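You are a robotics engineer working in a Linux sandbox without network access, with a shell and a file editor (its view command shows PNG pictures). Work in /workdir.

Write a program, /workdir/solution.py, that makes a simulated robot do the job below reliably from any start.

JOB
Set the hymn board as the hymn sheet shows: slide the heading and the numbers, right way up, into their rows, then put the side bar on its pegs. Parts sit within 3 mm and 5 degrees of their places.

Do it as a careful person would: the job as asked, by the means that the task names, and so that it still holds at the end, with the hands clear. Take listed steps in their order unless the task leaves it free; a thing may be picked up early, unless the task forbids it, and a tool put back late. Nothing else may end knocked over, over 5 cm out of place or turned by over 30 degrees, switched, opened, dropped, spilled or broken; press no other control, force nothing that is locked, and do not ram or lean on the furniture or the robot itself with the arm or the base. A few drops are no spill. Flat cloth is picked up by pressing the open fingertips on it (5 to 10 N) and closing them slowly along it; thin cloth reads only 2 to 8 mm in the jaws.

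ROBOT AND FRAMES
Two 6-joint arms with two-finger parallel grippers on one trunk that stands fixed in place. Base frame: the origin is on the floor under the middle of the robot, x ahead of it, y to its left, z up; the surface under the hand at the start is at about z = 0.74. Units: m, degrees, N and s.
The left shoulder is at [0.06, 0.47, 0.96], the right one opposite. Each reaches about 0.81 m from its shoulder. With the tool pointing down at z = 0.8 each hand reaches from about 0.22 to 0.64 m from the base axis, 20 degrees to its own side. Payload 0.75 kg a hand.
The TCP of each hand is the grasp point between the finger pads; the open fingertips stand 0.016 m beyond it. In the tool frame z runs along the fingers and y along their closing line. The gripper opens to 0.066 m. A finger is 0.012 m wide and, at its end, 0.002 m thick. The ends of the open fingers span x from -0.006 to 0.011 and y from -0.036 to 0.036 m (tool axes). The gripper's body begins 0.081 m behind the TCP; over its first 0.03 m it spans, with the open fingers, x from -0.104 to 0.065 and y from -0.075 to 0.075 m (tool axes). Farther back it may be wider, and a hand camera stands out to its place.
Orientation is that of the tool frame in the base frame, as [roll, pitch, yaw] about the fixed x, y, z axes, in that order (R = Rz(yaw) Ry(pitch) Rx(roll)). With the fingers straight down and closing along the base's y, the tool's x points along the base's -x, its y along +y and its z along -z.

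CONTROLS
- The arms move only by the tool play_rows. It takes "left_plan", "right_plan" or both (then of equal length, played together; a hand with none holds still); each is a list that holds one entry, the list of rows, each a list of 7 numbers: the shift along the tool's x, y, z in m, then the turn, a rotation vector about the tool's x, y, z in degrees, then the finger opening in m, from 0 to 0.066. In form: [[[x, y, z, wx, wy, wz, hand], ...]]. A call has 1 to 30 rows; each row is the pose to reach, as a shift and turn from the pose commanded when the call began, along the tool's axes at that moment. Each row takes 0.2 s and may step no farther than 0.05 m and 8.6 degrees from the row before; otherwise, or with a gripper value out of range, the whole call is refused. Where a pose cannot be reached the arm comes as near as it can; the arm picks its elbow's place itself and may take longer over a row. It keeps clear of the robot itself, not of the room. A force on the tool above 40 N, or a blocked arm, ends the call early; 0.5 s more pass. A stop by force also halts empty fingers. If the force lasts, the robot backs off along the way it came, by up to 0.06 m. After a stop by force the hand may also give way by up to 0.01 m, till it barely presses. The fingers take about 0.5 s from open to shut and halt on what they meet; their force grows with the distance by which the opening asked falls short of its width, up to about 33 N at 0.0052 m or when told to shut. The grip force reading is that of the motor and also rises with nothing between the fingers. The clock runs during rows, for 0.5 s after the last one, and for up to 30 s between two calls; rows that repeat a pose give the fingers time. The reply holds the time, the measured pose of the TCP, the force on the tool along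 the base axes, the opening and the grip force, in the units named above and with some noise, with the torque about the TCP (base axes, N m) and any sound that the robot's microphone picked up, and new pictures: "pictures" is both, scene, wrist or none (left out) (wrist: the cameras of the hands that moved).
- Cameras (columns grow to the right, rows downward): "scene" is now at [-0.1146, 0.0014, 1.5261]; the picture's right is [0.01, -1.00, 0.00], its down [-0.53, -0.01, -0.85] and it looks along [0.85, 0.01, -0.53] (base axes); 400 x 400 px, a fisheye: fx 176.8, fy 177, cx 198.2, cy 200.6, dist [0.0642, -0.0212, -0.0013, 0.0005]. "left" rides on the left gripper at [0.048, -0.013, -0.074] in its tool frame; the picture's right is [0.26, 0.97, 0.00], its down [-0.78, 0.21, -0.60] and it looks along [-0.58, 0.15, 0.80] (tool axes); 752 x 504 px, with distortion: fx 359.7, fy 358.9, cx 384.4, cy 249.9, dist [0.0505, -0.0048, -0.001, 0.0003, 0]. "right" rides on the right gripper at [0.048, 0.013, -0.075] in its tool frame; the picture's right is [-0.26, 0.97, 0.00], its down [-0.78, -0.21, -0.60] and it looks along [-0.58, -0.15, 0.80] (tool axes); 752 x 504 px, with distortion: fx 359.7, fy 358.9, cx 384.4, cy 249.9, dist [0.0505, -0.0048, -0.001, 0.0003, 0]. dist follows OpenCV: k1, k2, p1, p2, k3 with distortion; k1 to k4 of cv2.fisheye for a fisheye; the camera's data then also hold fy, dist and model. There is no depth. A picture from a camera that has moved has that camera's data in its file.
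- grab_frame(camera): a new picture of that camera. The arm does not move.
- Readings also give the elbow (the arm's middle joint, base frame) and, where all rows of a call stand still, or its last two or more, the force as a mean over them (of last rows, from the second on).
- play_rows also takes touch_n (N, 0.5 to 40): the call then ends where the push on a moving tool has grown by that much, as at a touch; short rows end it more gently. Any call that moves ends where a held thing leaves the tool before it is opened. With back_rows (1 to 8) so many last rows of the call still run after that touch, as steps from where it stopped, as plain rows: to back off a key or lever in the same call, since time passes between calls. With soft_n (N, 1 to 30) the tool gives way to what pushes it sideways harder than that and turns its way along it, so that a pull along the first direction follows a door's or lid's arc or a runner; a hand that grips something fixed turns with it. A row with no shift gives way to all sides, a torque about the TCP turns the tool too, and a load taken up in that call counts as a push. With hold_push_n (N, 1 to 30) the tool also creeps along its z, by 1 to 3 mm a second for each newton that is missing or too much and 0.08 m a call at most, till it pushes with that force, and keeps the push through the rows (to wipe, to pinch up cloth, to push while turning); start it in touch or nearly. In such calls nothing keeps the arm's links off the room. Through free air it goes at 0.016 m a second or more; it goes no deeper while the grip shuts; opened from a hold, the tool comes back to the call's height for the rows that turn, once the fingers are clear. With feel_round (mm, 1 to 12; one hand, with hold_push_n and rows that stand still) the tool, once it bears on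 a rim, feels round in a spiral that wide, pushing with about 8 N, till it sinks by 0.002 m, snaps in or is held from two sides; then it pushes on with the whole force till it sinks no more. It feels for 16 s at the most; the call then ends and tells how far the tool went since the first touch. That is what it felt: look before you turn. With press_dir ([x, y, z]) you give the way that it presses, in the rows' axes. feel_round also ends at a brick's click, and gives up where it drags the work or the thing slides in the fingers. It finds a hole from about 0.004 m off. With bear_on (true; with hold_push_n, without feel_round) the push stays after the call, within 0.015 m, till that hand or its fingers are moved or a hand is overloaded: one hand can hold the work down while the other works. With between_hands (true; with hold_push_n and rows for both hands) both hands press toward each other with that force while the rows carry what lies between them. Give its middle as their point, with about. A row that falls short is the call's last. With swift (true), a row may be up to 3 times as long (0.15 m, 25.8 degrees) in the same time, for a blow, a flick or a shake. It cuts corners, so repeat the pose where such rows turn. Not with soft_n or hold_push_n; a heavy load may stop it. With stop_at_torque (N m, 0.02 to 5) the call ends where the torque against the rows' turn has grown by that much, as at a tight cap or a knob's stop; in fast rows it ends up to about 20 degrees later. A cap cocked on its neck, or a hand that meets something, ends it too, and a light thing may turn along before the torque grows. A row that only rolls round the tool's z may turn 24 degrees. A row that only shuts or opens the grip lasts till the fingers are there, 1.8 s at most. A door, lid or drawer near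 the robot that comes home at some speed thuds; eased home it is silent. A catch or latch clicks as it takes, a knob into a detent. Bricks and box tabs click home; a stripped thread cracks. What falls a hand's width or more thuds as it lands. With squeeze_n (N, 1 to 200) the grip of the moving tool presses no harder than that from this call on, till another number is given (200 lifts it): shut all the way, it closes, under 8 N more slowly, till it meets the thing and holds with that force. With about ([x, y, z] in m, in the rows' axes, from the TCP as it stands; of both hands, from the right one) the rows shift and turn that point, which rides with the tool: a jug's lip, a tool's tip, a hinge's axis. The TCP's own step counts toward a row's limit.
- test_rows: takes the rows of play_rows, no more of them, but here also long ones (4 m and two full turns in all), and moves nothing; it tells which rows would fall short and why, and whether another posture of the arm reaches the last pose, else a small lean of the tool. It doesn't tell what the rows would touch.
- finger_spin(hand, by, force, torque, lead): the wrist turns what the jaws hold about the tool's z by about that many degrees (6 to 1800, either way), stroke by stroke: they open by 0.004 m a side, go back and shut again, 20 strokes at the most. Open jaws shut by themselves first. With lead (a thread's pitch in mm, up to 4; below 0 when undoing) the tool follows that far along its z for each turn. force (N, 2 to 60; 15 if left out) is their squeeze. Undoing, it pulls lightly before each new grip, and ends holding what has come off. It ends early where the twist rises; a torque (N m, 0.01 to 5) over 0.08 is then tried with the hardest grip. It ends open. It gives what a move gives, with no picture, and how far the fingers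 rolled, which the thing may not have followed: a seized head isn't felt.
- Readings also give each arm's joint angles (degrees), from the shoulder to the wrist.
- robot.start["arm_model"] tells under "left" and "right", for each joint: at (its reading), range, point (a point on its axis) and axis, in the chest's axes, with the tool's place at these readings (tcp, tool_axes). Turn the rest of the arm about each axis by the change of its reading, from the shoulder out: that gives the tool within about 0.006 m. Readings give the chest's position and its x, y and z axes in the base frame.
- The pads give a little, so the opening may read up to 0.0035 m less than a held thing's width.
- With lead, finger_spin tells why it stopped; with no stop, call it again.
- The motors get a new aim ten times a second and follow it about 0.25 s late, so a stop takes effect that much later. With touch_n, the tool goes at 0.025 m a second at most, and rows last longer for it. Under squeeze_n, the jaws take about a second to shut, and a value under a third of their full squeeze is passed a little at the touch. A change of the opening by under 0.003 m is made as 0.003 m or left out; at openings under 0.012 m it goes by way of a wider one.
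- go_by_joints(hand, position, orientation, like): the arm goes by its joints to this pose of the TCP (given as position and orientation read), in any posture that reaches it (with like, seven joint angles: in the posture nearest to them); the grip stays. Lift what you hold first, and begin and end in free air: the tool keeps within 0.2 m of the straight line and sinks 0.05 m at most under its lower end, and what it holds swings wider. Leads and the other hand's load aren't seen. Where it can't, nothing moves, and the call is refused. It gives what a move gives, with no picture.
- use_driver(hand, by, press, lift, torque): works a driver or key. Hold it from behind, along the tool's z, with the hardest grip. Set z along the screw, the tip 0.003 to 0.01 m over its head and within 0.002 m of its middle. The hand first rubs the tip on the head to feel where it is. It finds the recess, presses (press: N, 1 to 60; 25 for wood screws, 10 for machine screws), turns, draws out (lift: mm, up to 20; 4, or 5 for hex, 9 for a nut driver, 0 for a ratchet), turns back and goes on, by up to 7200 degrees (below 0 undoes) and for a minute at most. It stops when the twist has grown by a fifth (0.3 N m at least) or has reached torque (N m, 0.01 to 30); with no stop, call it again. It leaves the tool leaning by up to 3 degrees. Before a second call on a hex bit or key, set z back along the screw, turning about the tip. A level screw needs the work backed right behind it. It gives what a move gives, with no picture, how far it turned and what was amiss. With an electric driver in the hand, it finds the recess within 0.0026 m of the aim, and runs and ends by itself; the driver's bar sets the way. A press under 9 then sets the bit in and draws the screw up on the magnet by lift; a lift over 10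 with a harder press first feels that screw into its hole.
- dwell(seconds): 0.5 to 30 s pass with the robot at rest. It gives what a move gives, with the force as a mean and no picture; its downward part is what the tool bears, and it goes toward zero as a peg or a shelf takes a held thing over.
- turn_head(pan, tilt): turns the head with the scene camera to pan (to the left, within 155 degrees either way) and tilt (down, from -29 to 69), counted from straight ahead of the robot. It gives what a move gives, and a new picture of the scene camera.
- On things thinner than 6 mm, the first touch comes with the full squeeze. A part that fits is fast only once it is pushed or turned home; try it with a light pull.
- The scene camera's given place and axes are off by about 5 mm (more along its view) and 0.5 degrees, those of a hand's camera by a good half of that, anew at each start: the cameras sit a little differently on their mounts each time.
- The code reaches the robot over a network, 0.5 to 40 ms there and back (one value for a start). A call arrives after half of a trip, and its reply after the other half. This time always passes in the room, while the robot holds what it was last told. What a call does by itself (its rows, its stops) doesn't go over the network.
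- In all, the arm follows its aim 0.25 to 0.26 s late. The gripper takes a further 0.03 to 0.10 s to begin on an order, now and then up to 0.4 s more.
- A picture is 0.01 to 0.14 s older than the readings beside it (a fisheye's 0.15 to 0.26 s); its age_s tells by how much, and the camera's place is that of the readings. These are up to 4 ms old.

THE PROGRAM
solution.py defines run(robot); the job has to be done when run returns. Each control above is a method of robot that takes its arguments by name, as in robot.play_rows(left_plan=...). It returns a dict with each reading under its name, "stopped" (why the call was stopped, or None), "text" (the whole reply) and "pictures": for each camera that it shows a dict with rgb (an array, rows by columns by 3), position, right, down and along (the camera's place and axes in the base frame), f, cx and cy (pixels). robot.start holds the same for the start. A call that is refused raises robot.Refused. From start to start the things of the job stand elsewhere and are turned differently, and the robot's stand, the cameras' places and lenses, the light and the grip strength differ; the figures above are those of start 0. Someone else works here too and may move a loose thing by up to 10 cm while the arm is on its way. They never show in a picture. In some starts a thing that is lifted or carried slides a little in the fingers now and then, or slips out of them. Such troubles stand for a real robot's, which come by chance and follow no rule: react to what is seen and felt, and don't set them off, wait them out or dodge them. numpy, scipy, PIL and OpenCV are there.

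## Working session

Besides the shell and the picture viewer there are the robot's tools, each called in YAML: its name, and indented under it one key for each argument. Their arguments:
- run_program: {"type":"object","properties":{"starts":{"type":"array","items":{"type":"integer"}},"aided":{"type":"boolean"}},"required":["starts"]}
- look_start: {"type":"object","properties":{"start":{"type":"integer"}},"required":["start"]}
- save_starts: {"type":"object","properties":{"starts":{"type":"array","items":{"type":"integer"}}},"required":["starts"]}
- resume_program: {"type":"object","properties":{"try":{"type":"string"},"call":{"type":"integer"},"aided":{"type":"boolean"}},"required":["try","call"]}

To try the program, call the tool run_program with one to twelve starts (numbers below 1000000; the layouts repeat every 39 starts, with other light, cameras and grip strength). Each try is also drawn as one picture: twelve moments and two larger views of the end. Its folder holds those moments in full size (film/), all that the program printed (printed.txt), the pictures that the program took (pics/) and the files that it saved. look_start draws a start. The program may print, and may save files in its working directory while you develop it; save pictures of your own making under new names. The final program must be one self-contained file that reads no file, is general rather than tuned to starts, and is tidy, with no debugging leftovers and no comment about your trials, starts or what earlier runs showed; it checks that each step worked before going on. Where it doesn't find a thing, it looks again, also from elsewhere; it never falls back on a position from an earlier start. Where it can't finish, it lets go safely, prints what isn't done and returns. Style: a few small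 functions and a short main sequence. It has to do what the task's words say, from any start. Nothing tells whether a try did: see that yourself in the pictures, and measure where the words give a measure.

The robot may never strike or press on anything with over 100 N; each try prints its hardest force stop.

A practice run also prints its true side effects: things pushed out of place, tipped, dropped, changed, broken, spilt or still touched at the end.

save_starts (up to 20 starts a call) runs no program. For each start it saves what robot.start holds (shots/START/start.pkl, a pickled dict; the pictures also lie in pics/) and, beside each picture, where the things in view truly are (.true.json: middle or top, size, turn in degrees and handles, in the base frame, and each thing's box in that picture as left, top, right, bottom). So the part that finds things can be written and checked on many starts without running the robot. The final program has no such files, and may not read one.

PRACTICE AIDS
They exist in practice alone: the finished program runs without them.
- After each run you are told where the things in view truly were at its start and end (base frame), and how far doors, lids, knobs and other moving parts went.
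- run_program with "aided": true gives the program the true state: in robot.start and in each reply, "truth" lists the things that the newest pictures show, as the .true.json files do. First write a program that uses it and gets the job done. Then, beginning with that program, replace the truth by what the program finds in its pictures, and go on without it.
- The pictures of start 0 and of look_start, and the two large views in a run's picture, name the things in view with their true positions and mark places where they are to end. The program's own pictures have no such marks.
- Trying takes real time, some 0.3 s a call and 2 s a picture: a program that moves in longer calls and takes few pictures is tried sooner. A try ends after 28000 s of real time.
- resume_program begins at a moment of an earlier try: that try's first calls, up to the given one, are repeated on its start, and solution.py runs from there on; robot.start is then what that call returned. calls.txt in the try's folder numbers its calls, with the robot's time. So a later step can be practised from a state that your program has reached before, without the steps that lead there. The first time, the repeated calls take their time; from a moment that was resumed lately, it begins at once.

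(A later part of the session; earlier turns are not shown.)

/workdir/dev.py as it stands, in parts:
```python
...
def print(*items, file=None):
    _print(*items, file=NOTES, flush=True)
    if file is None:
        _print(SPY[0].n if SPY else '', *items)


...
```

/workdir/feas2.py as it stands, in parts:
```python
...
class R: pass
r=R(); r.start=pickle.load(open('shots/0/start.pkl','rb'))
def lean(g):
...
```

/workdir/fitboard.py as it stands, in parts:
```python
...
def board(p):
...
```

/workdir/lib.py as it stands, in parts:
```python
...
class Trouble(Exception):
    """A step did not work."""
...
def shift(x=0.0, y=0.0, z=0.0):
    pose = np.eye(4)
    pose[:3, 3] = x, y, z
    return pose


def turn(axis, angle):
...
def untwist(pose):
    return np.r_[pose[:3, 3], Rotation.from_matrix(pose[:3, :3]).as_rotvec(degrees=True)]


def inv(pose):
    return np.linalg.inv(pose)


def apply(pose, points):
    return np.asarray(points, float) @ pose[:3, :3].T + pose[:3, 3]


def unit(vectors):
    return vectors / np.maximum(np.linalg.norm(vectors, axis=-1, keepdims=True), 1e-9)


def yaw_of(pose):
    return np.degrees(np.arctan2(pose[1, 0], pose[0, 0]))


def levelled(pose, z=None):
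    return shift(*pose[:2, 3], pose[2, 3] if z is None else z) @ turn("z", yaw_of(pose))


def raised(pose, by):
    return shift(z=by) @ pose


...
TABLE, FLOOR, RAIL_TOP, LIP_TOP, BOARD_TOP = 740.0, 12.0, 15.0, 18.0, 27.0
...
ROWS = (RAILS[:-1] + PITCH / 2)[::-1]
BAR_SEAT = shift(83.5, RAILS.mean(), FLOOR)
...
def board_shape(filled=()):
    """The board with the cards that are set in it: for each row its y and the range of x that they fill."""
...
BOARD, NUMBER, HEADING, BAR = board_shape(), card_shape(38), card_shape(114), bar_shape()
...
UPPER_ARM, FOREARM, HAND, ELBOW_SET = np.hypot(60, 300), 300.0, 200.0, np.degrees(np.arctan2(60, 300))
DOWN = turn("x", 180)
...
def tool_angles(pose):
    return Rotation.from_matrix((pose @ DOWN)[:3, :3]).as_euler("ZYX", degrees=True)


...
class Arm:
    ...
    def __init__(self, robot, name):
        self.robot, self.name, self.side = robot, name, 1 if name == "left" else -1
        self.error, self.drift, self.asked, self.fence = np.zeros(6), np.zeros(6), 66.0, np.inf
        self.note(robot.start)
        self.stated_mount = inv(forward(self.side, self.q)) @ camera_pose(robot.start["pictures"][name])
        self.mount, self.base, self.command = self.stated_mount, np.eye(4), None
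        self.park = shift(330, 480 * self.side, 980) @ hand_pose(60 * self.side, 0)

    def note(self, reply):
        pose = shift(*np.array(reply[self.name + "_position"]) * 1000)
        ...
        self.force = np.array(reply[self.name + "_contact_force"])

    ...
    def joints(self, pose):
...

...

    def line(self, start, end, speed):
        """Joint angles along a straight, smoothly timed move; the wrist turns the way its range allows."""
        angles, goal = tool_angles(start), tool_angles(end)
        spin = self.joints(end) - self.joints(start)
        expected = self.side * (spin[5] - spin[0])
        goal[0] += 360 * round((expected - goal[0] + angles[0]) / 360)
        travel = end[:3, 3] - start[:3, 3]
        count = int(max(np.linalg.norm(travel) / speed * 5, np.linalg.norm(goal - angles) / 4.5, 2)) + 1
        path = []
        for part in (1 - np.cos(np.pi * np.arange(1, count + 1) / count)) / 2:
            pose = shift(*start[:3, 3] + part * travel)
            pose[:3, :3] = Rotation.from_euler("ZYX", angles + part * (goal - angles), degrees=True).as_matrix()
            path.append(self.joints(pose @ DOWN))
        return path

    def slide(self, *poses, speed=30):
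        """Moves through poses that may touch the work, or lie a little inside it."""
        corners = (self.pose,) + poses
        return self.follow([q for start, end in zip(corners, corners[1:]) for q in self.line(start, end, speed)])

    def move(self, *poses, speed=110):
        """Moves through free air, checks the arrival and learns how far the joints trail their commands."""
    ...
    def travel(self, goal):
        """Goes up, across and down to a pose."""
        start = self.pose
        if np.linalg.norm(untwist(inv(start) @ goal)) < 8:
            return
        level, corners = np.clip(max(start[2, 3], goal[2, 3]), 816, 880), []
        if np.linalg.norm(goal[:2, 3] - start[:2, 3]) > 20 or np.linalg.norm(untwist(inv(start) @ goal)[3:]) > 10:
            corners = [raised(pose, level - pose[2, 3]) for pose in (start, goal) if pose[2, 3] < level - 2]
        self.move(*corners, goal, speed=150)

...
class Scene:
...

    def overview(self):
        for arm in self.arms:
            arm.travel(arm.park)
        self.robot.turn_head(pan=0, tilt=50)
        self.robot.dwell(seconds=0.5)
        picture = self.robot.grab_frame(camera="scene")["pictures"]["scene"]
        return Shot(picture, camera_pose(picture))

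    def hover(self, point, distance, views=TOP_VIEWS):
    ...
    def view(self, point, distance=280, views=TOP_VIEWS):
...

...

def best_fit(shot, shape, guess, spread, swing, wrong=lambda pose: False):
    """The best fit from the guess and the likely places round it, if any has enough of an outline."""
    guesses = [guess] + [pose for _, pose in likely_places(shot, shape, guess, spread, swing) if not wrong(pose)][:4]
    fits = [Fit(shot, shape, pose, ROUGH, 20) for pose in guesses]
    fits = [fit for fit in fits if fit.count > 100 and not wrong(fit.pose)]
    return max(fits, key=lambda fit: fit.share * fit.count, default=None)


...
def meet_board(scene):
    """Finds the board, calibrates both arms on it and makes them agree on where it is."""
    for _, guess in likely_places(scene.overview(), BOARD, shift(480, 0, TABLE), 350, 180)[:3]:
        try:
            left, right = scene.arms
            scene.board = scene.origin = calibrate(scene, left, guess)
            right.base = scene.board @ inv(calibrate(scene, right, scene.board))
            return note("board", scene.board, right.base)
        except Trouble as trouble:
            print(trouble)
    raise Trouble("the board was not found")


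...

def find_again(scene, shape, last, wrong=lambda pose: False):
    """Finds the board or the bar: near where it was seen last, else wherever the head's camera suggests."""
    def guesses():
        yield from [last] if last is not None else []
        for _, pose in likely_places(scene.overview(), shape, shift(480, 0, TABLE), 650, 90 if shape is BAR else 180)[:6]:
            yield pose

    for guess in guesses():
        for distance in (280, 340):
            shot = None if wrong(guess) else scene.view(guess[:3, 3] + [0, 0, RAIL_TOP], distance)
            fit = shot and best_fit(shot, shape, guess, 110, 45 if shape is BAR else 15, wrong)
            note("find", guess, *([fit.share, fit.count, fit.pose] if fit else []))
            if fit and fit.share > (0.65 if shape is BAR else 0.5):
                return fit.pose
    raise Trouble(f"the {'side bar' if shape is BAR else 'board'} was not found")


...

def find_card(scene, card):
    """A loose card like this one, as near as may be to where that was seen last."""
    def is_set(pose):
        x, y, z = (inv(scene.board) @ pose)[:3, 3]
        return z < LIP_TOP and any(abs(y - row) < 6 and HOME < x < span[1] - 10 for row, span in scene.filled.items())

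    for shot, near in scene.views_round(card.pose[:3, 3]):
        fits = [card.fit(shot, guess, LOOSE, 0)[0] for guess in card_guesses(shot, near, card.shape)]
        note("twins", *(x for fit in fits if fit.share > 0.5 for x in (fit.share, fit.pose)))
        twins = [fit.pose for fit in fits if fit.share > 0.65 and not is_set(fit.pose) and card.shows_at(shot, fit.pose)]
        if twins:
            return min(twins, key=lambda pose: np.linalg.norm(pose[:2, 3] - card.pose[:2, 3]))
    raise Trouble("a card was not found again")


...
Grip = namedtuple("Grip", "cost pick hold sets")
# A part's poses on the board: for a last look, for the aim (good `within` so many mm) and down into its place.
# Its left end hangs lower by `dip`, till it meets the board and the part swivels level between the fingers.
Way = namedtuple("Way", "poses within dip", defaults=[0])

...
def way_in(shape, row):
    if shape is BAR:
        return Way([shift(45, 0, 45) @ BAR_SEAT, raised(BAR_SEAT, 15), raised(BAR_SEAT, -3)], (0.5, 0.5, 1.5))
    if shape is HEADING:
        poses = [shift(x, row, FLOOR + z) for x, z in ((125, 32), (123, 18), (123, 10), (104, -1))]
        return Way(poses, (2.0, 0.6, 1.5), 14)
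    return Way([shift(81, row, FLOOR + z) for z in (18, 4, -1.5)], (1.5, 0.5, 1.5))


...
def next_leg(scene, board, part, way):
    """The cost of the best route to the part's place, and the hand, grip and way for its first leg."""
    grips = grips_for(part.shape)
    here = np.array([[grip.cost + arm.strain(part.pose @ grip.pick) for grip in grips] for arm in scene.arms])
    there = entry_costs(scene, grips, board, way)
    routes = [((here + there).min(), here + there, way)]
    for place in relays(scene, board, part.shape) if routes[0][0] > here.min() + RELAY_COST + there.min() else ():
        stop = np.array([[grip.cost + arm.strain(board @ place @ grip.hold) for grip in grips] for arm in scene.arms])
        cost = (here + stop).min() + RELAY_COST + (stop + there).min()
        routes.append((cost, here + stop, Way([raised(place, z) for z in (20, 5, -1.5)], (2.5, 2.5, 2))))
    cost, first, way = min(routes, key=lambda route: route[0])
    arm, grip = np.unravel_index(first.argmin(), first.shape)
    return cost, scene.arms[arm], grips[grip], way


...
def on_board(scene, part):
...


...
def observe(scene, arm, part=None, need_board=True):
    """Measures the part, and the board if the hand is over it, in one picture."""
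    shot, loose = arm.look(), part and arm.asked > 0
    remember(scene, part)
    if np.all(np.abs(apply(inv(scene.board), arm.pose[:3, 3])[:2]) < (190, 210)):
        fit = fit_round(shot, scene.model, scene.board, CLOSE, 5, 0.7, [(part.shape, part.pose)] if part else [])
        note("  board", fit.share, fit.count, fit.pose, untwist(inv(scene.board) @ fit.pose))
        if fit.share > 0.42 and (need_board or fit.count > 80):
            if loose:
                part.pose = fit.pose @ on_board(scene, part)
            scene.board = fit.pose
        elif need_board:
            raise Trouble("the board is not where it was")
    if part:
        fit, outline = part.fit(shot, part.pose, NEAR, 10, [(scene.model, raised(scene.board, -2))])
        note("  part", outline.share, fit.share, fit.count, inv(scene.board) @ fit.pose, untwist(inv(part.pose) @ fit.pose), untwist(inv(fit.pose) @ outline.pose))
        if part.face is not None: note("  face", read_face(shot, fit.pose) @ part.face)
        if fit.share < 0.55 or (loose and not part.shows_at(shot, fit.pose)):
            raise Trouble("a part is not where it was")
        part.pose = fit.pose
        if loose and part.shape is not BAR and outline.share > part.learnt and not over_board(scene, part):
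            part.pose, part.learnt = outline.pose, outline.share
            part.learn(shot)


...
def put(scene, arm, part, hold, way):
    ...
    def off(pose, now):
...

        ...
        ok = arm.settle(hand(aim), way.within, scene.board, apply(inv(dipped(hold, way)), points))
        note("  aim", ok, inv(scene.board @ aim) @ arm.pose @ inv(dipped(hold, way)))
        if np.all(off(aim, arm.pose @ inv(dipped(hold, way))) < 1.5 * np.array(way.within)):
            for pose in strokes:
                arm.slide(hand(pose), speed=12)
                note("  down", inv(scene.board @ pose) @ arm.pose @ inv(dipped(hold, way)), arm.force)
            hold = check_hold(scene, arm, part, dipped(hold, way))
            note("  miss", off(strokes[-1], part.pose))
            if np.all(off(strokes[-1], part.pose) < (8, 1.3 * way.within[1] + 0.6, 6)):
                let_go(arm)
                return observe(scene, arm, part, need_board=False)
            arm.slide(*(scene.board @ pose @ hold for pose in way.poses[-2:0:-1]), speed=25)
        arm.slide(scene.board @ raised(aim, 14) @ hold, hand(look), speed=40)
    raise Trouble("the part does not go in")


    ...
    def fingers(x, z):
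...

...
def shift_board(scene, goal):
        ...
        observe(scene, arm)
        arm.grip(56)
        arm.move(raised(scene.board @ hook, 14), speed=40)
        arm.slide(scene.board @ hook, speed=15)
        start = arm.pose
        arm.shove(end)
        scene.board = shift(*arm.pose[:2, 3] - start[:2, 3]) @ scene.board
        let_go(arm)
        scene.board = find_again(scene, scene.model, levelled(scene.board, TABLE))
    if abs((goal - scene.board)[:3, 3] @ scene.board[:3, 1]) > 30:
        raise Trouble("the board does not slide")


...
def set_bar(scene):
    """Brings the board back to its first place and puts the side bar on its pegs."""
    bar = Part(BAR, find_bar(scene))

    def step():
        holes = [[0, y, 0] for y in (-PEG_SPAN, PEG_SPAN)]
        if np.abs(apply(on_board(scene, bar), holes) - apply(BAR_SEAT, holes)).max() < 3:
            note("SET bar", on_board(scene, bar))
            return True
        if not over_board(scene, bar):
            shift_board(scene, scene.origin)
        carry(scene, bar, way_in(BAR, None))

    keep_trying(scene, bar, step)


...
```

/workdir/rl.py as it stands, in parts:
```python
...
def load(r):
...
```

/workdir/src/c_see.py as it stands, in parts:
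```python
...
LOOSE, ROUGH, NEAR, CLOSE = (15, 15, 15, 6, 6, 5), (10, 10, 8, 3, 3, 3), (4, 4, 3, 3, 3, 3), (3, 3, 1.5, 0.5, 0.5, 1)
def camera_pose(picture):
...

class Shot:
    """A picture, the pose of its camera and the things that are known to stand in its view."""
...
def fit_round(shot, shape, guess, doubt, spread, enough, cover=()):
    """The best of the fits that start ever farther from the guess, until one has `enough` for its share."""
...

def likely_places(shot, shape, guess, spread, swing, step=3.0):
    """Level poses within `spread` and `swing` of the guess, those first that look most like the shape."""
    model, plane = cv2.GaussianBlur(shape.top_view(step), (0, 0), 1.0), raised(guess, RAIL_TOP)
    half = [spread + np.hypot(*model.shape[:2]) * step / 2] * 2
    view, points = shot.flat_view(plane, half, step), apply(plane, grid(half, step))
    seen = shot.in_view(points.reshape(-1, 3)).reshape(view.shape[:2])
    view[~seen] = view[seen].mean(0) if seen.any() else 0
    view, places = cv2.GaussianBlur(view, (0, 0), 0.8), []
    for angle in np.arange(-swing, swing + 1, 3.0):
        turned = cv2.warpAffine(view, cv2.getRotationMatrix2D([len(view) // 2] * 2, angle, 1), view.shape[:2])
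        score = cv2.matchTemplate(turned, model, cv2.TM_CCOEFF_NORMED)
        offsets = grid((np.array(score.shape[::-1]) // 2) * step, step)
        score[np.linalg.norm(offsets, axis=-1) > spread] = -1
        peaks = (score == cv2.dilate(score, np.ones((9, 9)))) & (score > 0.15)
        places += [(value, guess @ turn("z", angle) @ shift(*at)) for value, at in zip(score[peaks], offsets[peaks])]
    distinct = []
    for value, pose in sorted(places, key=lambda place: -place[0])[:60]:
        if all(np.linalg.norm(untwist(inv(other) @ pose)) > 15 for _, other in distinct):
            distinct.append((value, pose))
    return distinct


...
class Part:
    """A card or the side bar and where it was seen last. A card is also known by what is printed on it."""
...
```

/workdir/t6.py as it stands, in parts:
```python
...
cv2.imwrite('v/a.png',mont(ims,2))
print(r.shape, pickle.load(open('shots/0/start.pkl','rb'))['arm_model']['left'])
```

View /workdir/v/a.png

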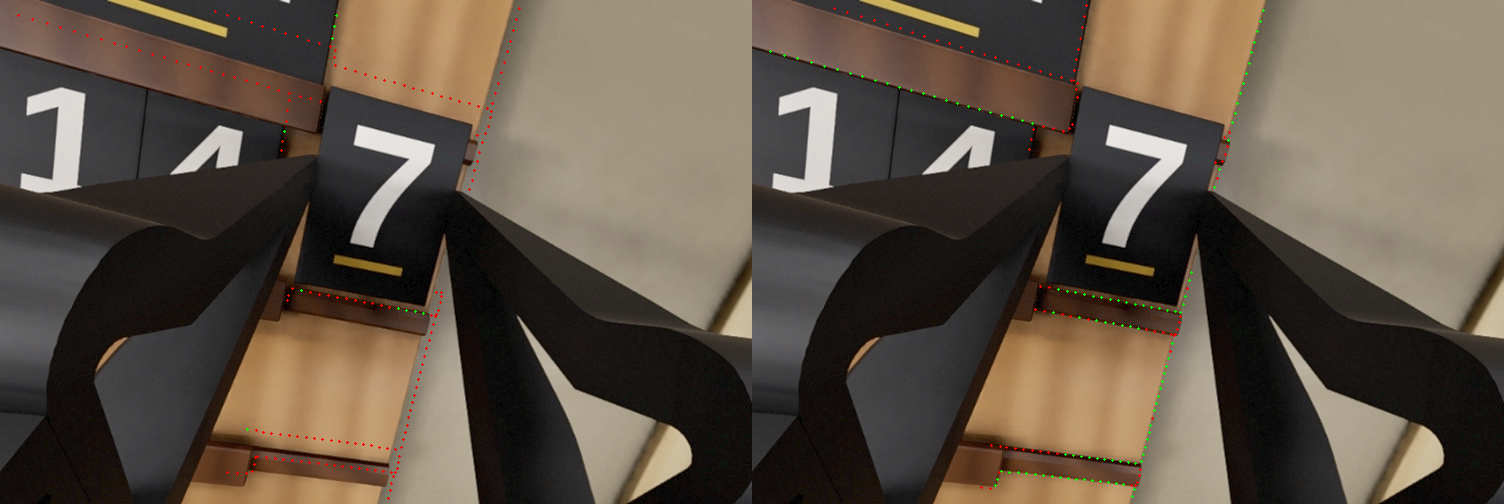

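```bash
cd /workdir && python3 - <<'EOF'
import pickle
st=pickle.load(open('shots/0/start.pkl','rb'))
print([ (j['range']) for j in st['arm_model']['left']['joints']] if 'joints' in st['arm_model']['left'] else st['arm_model']['left'].keys())
def sub(path, old, new):
    s=open(path).read(); assert s.count(old)==1,(path,old[:60],s.count(old)); open(path,'w').write(s.replace(old,new))
A='src/d_arm.py'
s=open(A).read()
a=s.index('    def line(self'); b=s.index('    def slide(self')
s=s[:a]+'''    def in_reach(self, pose, reach):
        """The pose, drawn toward the shoulder if its wrist lies farther from that than `reach`."""
        wrist = apply(pose, [0, 0, -HAND]) - self.shoulder
        return shift(*unit(wrist[:2]) * min(0, np.sqrt(reach ** 2 - wrist[2] ** 2) - np.hypot(*wrist[:2]))) @ pose

    def line(self, start, end, speed):
        """Joint angles along a smoothly timed move. The wrist turns the way its range allows, upright if it is empty."""
        angles, goal = tool_angles(start), tool_angles(end)
        spin = self.joints(end) - self.joints(start)
        goal[0] += 360 * round((self.side * (spin[5] - spin[0]) - goal[0] + angles[0]) / 360)
        travel, upright = end[:3, 3] - start[:3, 3], self.asked > 0 and abs(goal[0] - angles[0]) > 60
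        reach = max(595, *(np.linalg.norm(apply(pose, [0, 0, -HAND]) - self.shoulder) for pose in (start, end)))
        count = int(max(np.linalg.norm(travel) / speed * 5, np.linalg.norm(goal - angles) / 4.5, 2)) + 1
        path = []
        for part in (1 - np.cos(np.pi * np.arange(1, count + 1) / count)) / 2:
            yaw, *tilt = angles + part * (goal - angles)
            pitch, roll = np.array(tilt) * (1 - upright * np.sin(np.pi * part))
            pose = shift(*start[:3, 3] + part * travel) @ turn("z", yaw) @ turn("y", pitch) @ turn("x", roll) @ DOWN
            path.append(self.joints(self.in_reach(pose, min(reach, 604))))
        return path

'''+s[b:]
open(A,'w').write(s)
sub(A,'''        self.park = shift(''','''        self.shoulder = np.array([60, 470 * self.side, 960])
        self.park = shift(''')
sub(A,'''        start = self.pose
        if np.linalg.norm(untwist(inv(start) @ goal)) < 8:''','''        start, goal = self.pose, self.in_reach(goal, 601)
        if np.linalg.norm(untwist(inv(start) @ goal)) < 8:''')
sub(A,"corners = [raised(pose, level - pose[2, 3]) for pose in (start, goal) if pose[2, 3] < level - 2]","corners = [self.in_reach(raised(pose, level - pose[2, 3]), 601) for pose in (start, goal) if pose[2, 3] < level - 2]")

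E='src/e_survey.py'
sub(E,'''    def overview(self):
        for arm in self.arms:
            arm.travel(arm.park)
        self.robot.turn_head(pan=0, tilt=50)
        self.robot.dwell(seconds=0.5)
        picture = self.robot.grab_frame(camera="scene")["pictures"]["scene"]
        return Shot(picture, camera_pose(picture))
''','''    def suggestions(self, shape, swing):
        """Places within reach where the head's camera seems to show the shape, as the head looks about."""
        for pan in (0, 25, -25):
            for arm in self.arms:
                arm.travel(arm.park)
            self.robot.turn_head(pan=pan, tilt=50)
            self.robot.dwell(seconds=0.5)
            picture = self.robot.grab_frame(camera="scene")["pictures"]["scene"]
            places = likely_places(Shot(picture, camera_pose(picture)), shape, shift(480, 0, TABLE), 680, swing,
                                   lambda pose: not 240 < pose[0, 3] < 740)
            yield from places[:3]
''')
sub(E,'''def best_fit(shot, shape, guess, spread, swing, wrong=lambda pose: False):
    """The best fit from the guess and the likely places round it, if any has enough of an outline."""
    guesses = [guess] + [pose for _, pose in likely_places(shot, shape, guess, spread, swing) if not wrong(pose)][:4]
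''','''def best_fit(shot, shape, guess, spread, swing, wrong=lambda pose: False):
    """The best fit from the guess and the likely places round it, if any has enough of an outline."""
    guesses = [guess] + likely_places(shot, shape, guess, spread, swing, wrong)[:4]
''')
sub(E,"    for _, guess in likely_places(scene.overview(), BOARD, shift(480, 0, TABLE), 350, 180)[:3]:","    for guess in scene.suggestions(BOARD, 180):")
s=open(E).read()
a=s.index('def find_again('); b=s.index('def find_card(')
s=s[:a]+'''def find_again(scene, shape, last, wrong=lambda pose: False, cover=()):
    """Finds the board or the bar: near where it was seen last, else wherever the head's camera suggests."""
    bar = shape is BAR
    guesses = itertools.chain([] if last is None else [levelled(last, TABLE)], scene.suggestions(shape, 90 if bar else 180))
    for guess in itertools.filterfalse(wrong, guesses):
        for shot in filter(None, (scene.view(guess[:3, 3] + [0, 0, RAIL_TOP], distance) for distance in (280, 340))):
            shot.cover += cover
            fit = best_fit(shot, shape, guess, 110, 45 if bar else 15, wrong)
            note("find", guess, *([fit.share, fit.count, fit.pose] if fit else []))
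            if fit and fit.share > (0.65 if bar else 0.5):
                return fit.pose
    raise Trouble(f"the {'side bar' if bar else 'board'} was not found")


def find_bar(scene, last):
    """The side bar, which is not to be mistaken for the bar that is fixed to the board."""
    fixed = scene.board @ shift(-BAR_SEAT[0, 3], BAR_SEAT[1, 3])
    pose = find_again(scene, BAR, last, lambda pose: np.all(np.abs(inv(fixed) @ pose)[:2, 3] < (25, 160)))
    return pose @ turn("z", 0 if pose[:3, 0] @ scene.board[:3, 0] > 0 else 180)


'''+s[b:]
open(E,'w').write(s)
C='src/c_see.py'
sub(C,"def likely_places(shot, shape, guess, spread, swing, step=3.0):","def likely_places(shot, shape, guess, spread, swing, wrong, step=3.0):")
sub(C,'''    for value, pose in sorted(places, key=lambda place: -place[0])[:60]:
        if all(np.linalg.norm(untwist(inv(other) @ pose)) > 15 for _, other in distinct):
            distinct.append((value, pose))
''','''    for _, pose in sorted((place for place in places if not wrong(place[1])), key=lambda place: -place[0])[:60]:
        if all(np.linalg.norm(untwist(inv(other) @ pose)) > 15 for other in distinct):
            distinct.append(pose)
''')
G='src/g_steps.py'
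sub(G,"fit_round(shot, scene.model, scene.board, CLOSE, 5, 0.7,","fit_round(shot, scene.model, scene.board, CLOSE, 10, 0.65,")
sub(G,"if fit.share > 0.42 and (need_board or fit.count > 80):","if fit.share > 0.45 and fit.count > (25 if need_board else 60):")
sub(G,"        scene.board = find_again(scene, scene.model, levelled(scene.board, TABLE))\n    if abs(","        scene.board = find_again(scene, scene.model, scene.board)\n    if abs(")
sub(G,'''    scene.board = find_again(scene, scene.model, levelled(scene.board, TABLE))
    part.pose = find_bar(scene, levelled(part.pose, TABLE)) if part.shape is BAR else find_card(scene, part)
''','''    if part.shape is BAR:
        part.pose = find_bar(scene, part.pose)
    scene.board = find_again(scene, scene.model, scene.board, cover=[(part.shape, part.pose)])
    if part.shape is not BAR:
        part.pose = find_card(scene, part)
''')
sub(G,"if np.all(off(strokes[-1], part.pose) < (8, 1.3 * way.within[1] + 0.6, 6)):","if np.all(off(strokes[-1], part.pose) < way.arrived):")
sub(G,"            arm.slide(*(scene.board @ pose @ hold for pose in way.poses[-2:0:-1]), speed=25)\n","            arm.slide(*(scene.board @ pose @ hold for pose in way.poses[-2:0:-1]), speed=25)\n")
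sub(G,'''        if np.abs(apply(on_board(scene, bar), holes) - apply(BAR_SEAT, holes)).max() < 3:
''','''        miss = apply(on_board(scene, bar), holes) - apply(BAR_SEAT, holes)
        if np.abs(miss[:, :2]).max() < 3 and -6 < miss[:, 2].mean() < 2:
''')
sub(G,"Part(BAR, find_bar(scene))","Part(BAR, find_bar(scene, None))")
P='src/f_plan.py'
sub(P,'''# A part's poses on the board: for a last look, for the aim (good `within` so many mm) and down into its place.
# Its left end hangs lower by `dip`, till it meets the board and the part swivels level between the fingers.
Way = namedtuple("Way", "poses within dip", defaults=[0])''','''# A part's poses on the board: for a last look, for the aim, and down into its place; how near it has to come to the
# aim and to the last pose; and how much lower its left end hangs, till that meets the board and it swivels level.
Way = namedtuple("Way", "poses within arrived dip", defaults=[0])''')
sub(P,'''        return Way([shift(45, 0, 45) @ BAR_SEAT, raised(BAR_SEAT, 15), raised(BAR_SEAT, -3)], (0.5, 0.5, 1.5))
''','''        poses = [shift(x, 0, z) @ BAR_SEAT for x, z in ((40, 42), (0.3, 15), (0.3, -3), (5, -4), (1, -4))]
        return Way(poses, (0.5, 0.5, 1.5), (5, 4, 6.7))
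''')
sub(P,"Way(poses, (2.0, 0.6, 1.5), 14)","Way(poses, (2.0, 0.6, 1.5), (8, 1.4, 6), 14)")
sub(P,"(1.5, 0.5, 1.5))","(1.5, 0.5, 1.5), (7, 1.3, 6))")
sub(P,"(2.5, 2.5, 2))","(2.5, 2.5, 2), (8, 4, 6))")
EOF
./build.sh dev.py; cat > t22.py <<'EOF'
from lib import *
from rl import *
np.set_printoptions(suppress=True,precision=1,linewidth=200)
L,Pp=load('31_7'); sc=[l for l in Pp if l['h']=='scene']
w=lambda pose: not 240 < pose[0, 3] < 740
model=board_shape([(r,(-58,56)) for r in ROWS])
import time; t=time.time()
for sh,sw in ((model,180),(BAR,90)): print([np.r_[p[:2,3],yaw_of(p)] for p in likely_places(shot(sc[-1]),sh,shift(480,0,TABLE),680,sw,w)[:4]],time.time()-t)
l=Pp[213]; s=shot(l); g=shift(472.5,139.6,740)@turn('z',-91.8)
fixed=g@shift(-83.5,-21); f=best_fit(s,BAR,g@shift(83.5,-21),110,45,lambda pose: np.all(np.abs(inv(fixed) @ pose)[:2, 3] < (25, 160))); print(f.share,f.count,untwist(inv(g)@f.pose))
s.cover+=[(BAR,f.pose)]; f=best_fit(s,model,g,110,15); print(f.share,f.count,untwist(inv(g)@f.pose))
EOF
python3 t22.py
```

```text
dict_keys(['at', 'range', 'point', 'axis', 'slides', 'tcp', 'tool_axes'])
[array([411.7, 182.1,  84. ]), array([489.,  72., -90.]), array([421.7, 179.8,  72. ]), array([ 336.,  663., -180.])] 4.911016464233398
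[array([615., 480.,   0.]), array([ 372., -588.,    0.]), array([471.,  39., -90.]), array([471.,  39.,  90.])] 7.380713224411011
0.5360576923076923 223 [ 52.9 -28.6  -6.8  -0.8   1.    1.9]
0.35921205098493625 310 [22.5 -1.7  1.4  0.  -0.8  1. ]
```

```bash
cd /workdir && wc -l src/*.py && cat build.sh && cat src/a_head.py src/b_shapes.py
```

```text
   74 src/a_head.py
  116 src/b_shapes.py
  256 src/c_see.py
  246 src/d_arm.py
  190 src/e_survey.py
  126 src/f_plan.py
  259 src/g_steps.py
   33 src/h_main.py
 1300 total
#!/bin/bash
# usage: build.sh [extra files]
cd /workdir; cat src/[a-z]_*.py "$@" > solution.py; cat src/[a-z]_*.py > lib.py; python3 -c "import ast;ast.parse(open('solution.py').read())"
"""Sets the hymn board from the hymn sheet and closes it with the side bar.

Lengths are in mm and angles in degrees; a pose is a 4 x 4 matrix in the base frame. In the frame
of the board and of every part, x runs to the reader's right, y to the top and z out of the face.
"""
import itertools
from collections import namedtuple

import cv2
import numpy as np
from scipy.optimize import least_squares, linear_sum_assignment
from scipy.spatial.transform import Rotation


class Trouble(Exception):
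    """A step did not work."""


# ---------------------------------------------------------------- poses

def shift(x=0.0, y=0.0, z=0.0):
    pose = np.eye(4)
    pose[:3, 3] = x, y, z
    return pose


def turn(axis, angle):
    i, j = ("xyz".index(axis) + 1) % 3, ("xyz".index(axis) + 2) % 3
    pose = np.eye(4)
    pose[i, i] = pose[j, j] = np.cos(np.radians(angle))
    pose[j, i] = np.sin(np.radians(angle))
    pose[i, j] = -pose[j, i]
    return pose


def twist(six):
    """The pose for a shift and a rotation vector."""
    pose = shift(*six[:3])
    pose[:3, :3] = cv2.Rodrigues(np.radians(np.asarray(six[3:], float)))[0]
    return pose


def untwist(pose):
    return np.r_[pose[:3, 3], Rotation.from_matrix(pose[:3, :3]).as_rotvec(degrees=True)]


def inv(pose):
    return np.linalg.inv(pose)


def apply(pose, points):
    return np.asarray(points, float) @ pose[:3, :3].T + pose[:3, 3]


def unit(vectors):
    return vectors / np.maximum(np.linalg.norm(vectors, axis=-1, keepdims=True), 1e-9)


def yaw_of(pose):
    return np.degrees(np.arctan2(pose[1, 0], pose[0, 0]))


def levelled(pose, z=None):
    return shift(*pose[:2, 3], pose[2, 3] if z is None else z) @ turn("z", yaw_of(pose))


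def raised(pose, by):
    return shift(z=by) @ pose


def grid(half, step):
    """Points of the xy plane, so far to each side of the origin."""
    x, y = np.meshgrid(*(step * np.arange(-round(h / step), round(h / step) + 1) for h in half))
    return np.stack([x, y, 0 * x], -1)


# ---------------------------------------------------------------- shapes

TABLE, FLOOR, RAIL_TOP, LIP_TOP, BOARD_TOP = 740.0, 12.0, 15.0, 18.0, 27.0
PITCH, HOME, LIP_END, EDGE = 61.0, -59.0, 58.0, 108.0
RAILS = -173.7 + PITCH * np.arange(6)
ROWS = (RAILS[:-1] + PITCH / 2)[::-1]
BAR_SEAT = shift(83.5, RAILS.mean(), FLOOR)
PEG_SPAN, GOLD_LINE = 1.5 * PITCH, -17.3
TIP_Z, TIP_X = 16.2, (-1.8, 8.2)

BACKGROUND, PALE, BROWN, BLACK, GOLD, FINGER = range(6)
COLOURS = np.array([[165, 148, 115], [195, 135, 70], [85, 48, 36], [35, 35, 38], [205, 170, 70], [12, 12, 12]], float)
FACES = np.array([[0, 1, 3, 2], [4, 6, 7, 5], [0, 4, 5, 1], [2, 3, 7, 6], [0, 2, 6, 4], [1, 5, 7, 3]])


def block(x, y, z, top_x=None, top_y=None):
    """The eight corners of a box, whose top may span other ranges than its foot."""
    xs, ys = (x, top_x or x), (y, top_y or y)
    return np.array([[xs[k][i], ys[k][j], z[k]] for i, j, k in itertools.product((0, 1), repeat=3)], float)


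class Shape:
    """Convex blocks of known colours, with points along their edges and round marks on their faces."""

    def __init__(self, blocks, step, marks=(), above=-np.inf):
        self.tones = np.array([tone for tone, _ in blocks])
        self.corners = np.array([corners for _, corners in blocks])
        self.size = np.ptp(self.corners.reshape(-1, 3), axis=0)
        faces = self.corners[:, FACES]
        normals = unit(np.cross(faces[:, :, 2] - faces[:, :, 0], faces[:, :, 3] - faces[:, :, 1]))
        outward = faces.mean(2) - self.corners.mean(1)[:, None]
        self.normals = normals * np.sign((outward * normals).sum(-1))[..., None]
        self.offsets = (self.normals * faces.mean(2)).sum(-1)
        rows = []
        for number, corners in enumerate(self.corners):
            for a, b in itertools.combinations(range(8), 2):
                sides = [self.normals[number, f] for f in range(6) if a in FACES[f] and b in FACES[f]]
                count = round(np.linalg.norm(corners[b] - corners[a]) / step) if len(sides) == 2 else 0
                rows += [np.r_[corners[a] + (corners[b] - corners[a]) * (k + 0.5) / count,
                               unit(corners[b] - corners[a]), sides[0], sides[1], number] for k in range(count)]
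        rows = np.array([row for row in rows if row[2] > above]).reshape(-1, 13)
        self.points, self.tangents, self.side_a, self.side_b = np.split(rows[:, :12], 4, axis=1)
        self.owner = rows[:, 12].astype(int)
        self.marks = np.array(marks, float).reshape(-1, 11)

    def cast(self, eye, rays):
        """For each ray: how far along it the first block lies (in ray lengths), and which that is."""
        slope = np.einsum("bfk,rk->rbf", self.normals, rays)
        depth = (self.offsets - self.normals @ eye) / np.where(np.abs(slope) < 1e-9, 1e-9, slope)
        enter, leave = np.where(slope < 0, depth, -1e9).max(2), np.where(slope >= 0, depth, 1e9).min(2)
        enter = np.where((enter < leave) & (leave > 0), enter, np.inf)
        return enter.min(1), enter.argmin(1)

    def top_view(self, step):
        """Its colours from above, with a margin of table: columns along its x, rows along its y."""
        points, eye = grid(np.abs(self.corners).max((0, 1))[:2] + 10, step), np.array([0, 0, 1e4])
        depth, number = self.cast(eye, points.reshape(-1, 3) - eye)
        colours = COLOURS[np.where(np.isinf(depth), BACKGROUND, self.tones[number])]
        return colours.reshape(points.shape).astype(np.float32)


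def mark(outline, z, inside, outside, step):
    """Edge points of a flat mark, given counter-clockwise: place, tangent, outward normal, colours."""
    rows = []
    for a, b in zip(np.array(outline, float), np.roll(outline, -1, axis=0)):
        count, (dx, dy) = max(1, round(np.linalg.norm(b - a) / step)), unit(b - a)
        rows += [[*(a + (b - a) * (k + 0.5) / count), z, dx, dy, 0, dy, -dx, 0, inside, outside] for k in range(count)]
    return rows


def board_shape(filled=()):
    """The board with the cards that are set in it: for each row its y and the range of x that they fill."""
    low, high = RAILS[0] - 4, RAILS[-1] + 4
    gable = block((-EDGE, EDGE), (high, 177.5), (0, FLOOR))
    gable[[2, 3, 6, 7], 0] *= 0.001
    blocks = [(PALE, block((-EDGE, EDGE), (low, high), (0, FLOOR))), (PALE, gable),
              (BROWN, block((-EDGE, HOME), (low, high), (FLOOR, BOARD_TOP - 0.5)))]
    for y in RAILS:
        blocks += [(BROWN, block((HOME, EDGE - 0.5), (y - 3.9, y + 3.9), (FLOOR, FLOOR + 1.8))),
                   (BROWN, block((HOME, EDGE - 0.5), (y - 3.9, y + 3.9), (FLOOR + 1.8, RAIL_TOP), top_y=(y - 2.7, y + 2.7))),
                   (BROWN, block((HOME, LIP_END), (max(y - 7, low), min(y + 7, high)), (RAIL_TOP + 0.5, LIP_TOP)))]
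    blocks += [(BLACK, block(span, (y - 26.5, y + 26.5), (FLOOR, RAIL_TOP))) for y, span in filled]
    return Shape(blocks, 3.0)


def card_shape(width):
    gold = [(x * width / 4, GOLD_LINE + y * 1.4) for x, y in ((-1, -1), (1, -1), (1, 1), (-1, 1))]
    return Shape([(BLACK, block((-width / 2, width / 2), (-26, 26), (0, 3)))], 1.5, mark(gold, 3, GOLD, BLACK, 1.0))


def bar_shape():
    blocks = [(BROWN, block((-24.5, 24.5), (-156.5, 156.5), (3.5, 15)))]
    blocks += [(BROWN, block((-24.5, 24.5), (y - 25, y + 25), (0, 3.5))) for y in ROWS - BAR_SEAT[1, 3]]
    ring = 3.5 * np.array([[np.cos(a), np.sin(a)] for a in np.linspace(0, 2 * np.pi, 16, endpoint=False)])
    return Shape(blocks, 2.0, [row for y in (-PEG_SPAN, PEG_SPAN) for row in mark(ring + [0, y], 15, FINGER, BROWN, 1.5)])


def finger_pair(opening, spans):
    """The blocks of both fingers; each span is given for the finger on the tool's +y side."""
    blocks = [block(*span) + [0, opening / 2, 0] for span in spans]
    return [(FINGER, corners * [1, side, 1]) for corners in blocks for side in (1, -1)]


def fingertips(opening):
    return Shape(finger_pair(opening, [((-12.1, 14.3), (2.9, 14.8), (-13.8, TIP_Z), TIP_X, (0.2, 1.95))]), 1.0, above=-13)


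def finger_cover(opening):
    """Blocks that hold the whole fingers, to tell what they hide from the hand's camera."""
    return Shape(finger_pair(opening, [((-31, 25), (3, 38), (-62, TIP_Z + 1), (-2.6, 9), (-0.5, 2.6)),
                                       ((-31, 29), (3, 50), (-70, -30), (-20, 24), (3, 42))]), 500.0)


BOARD, NUMBER, HEADING, BAR = board_shape(), card_shape(38), card_shape(114), bar_shape()
```

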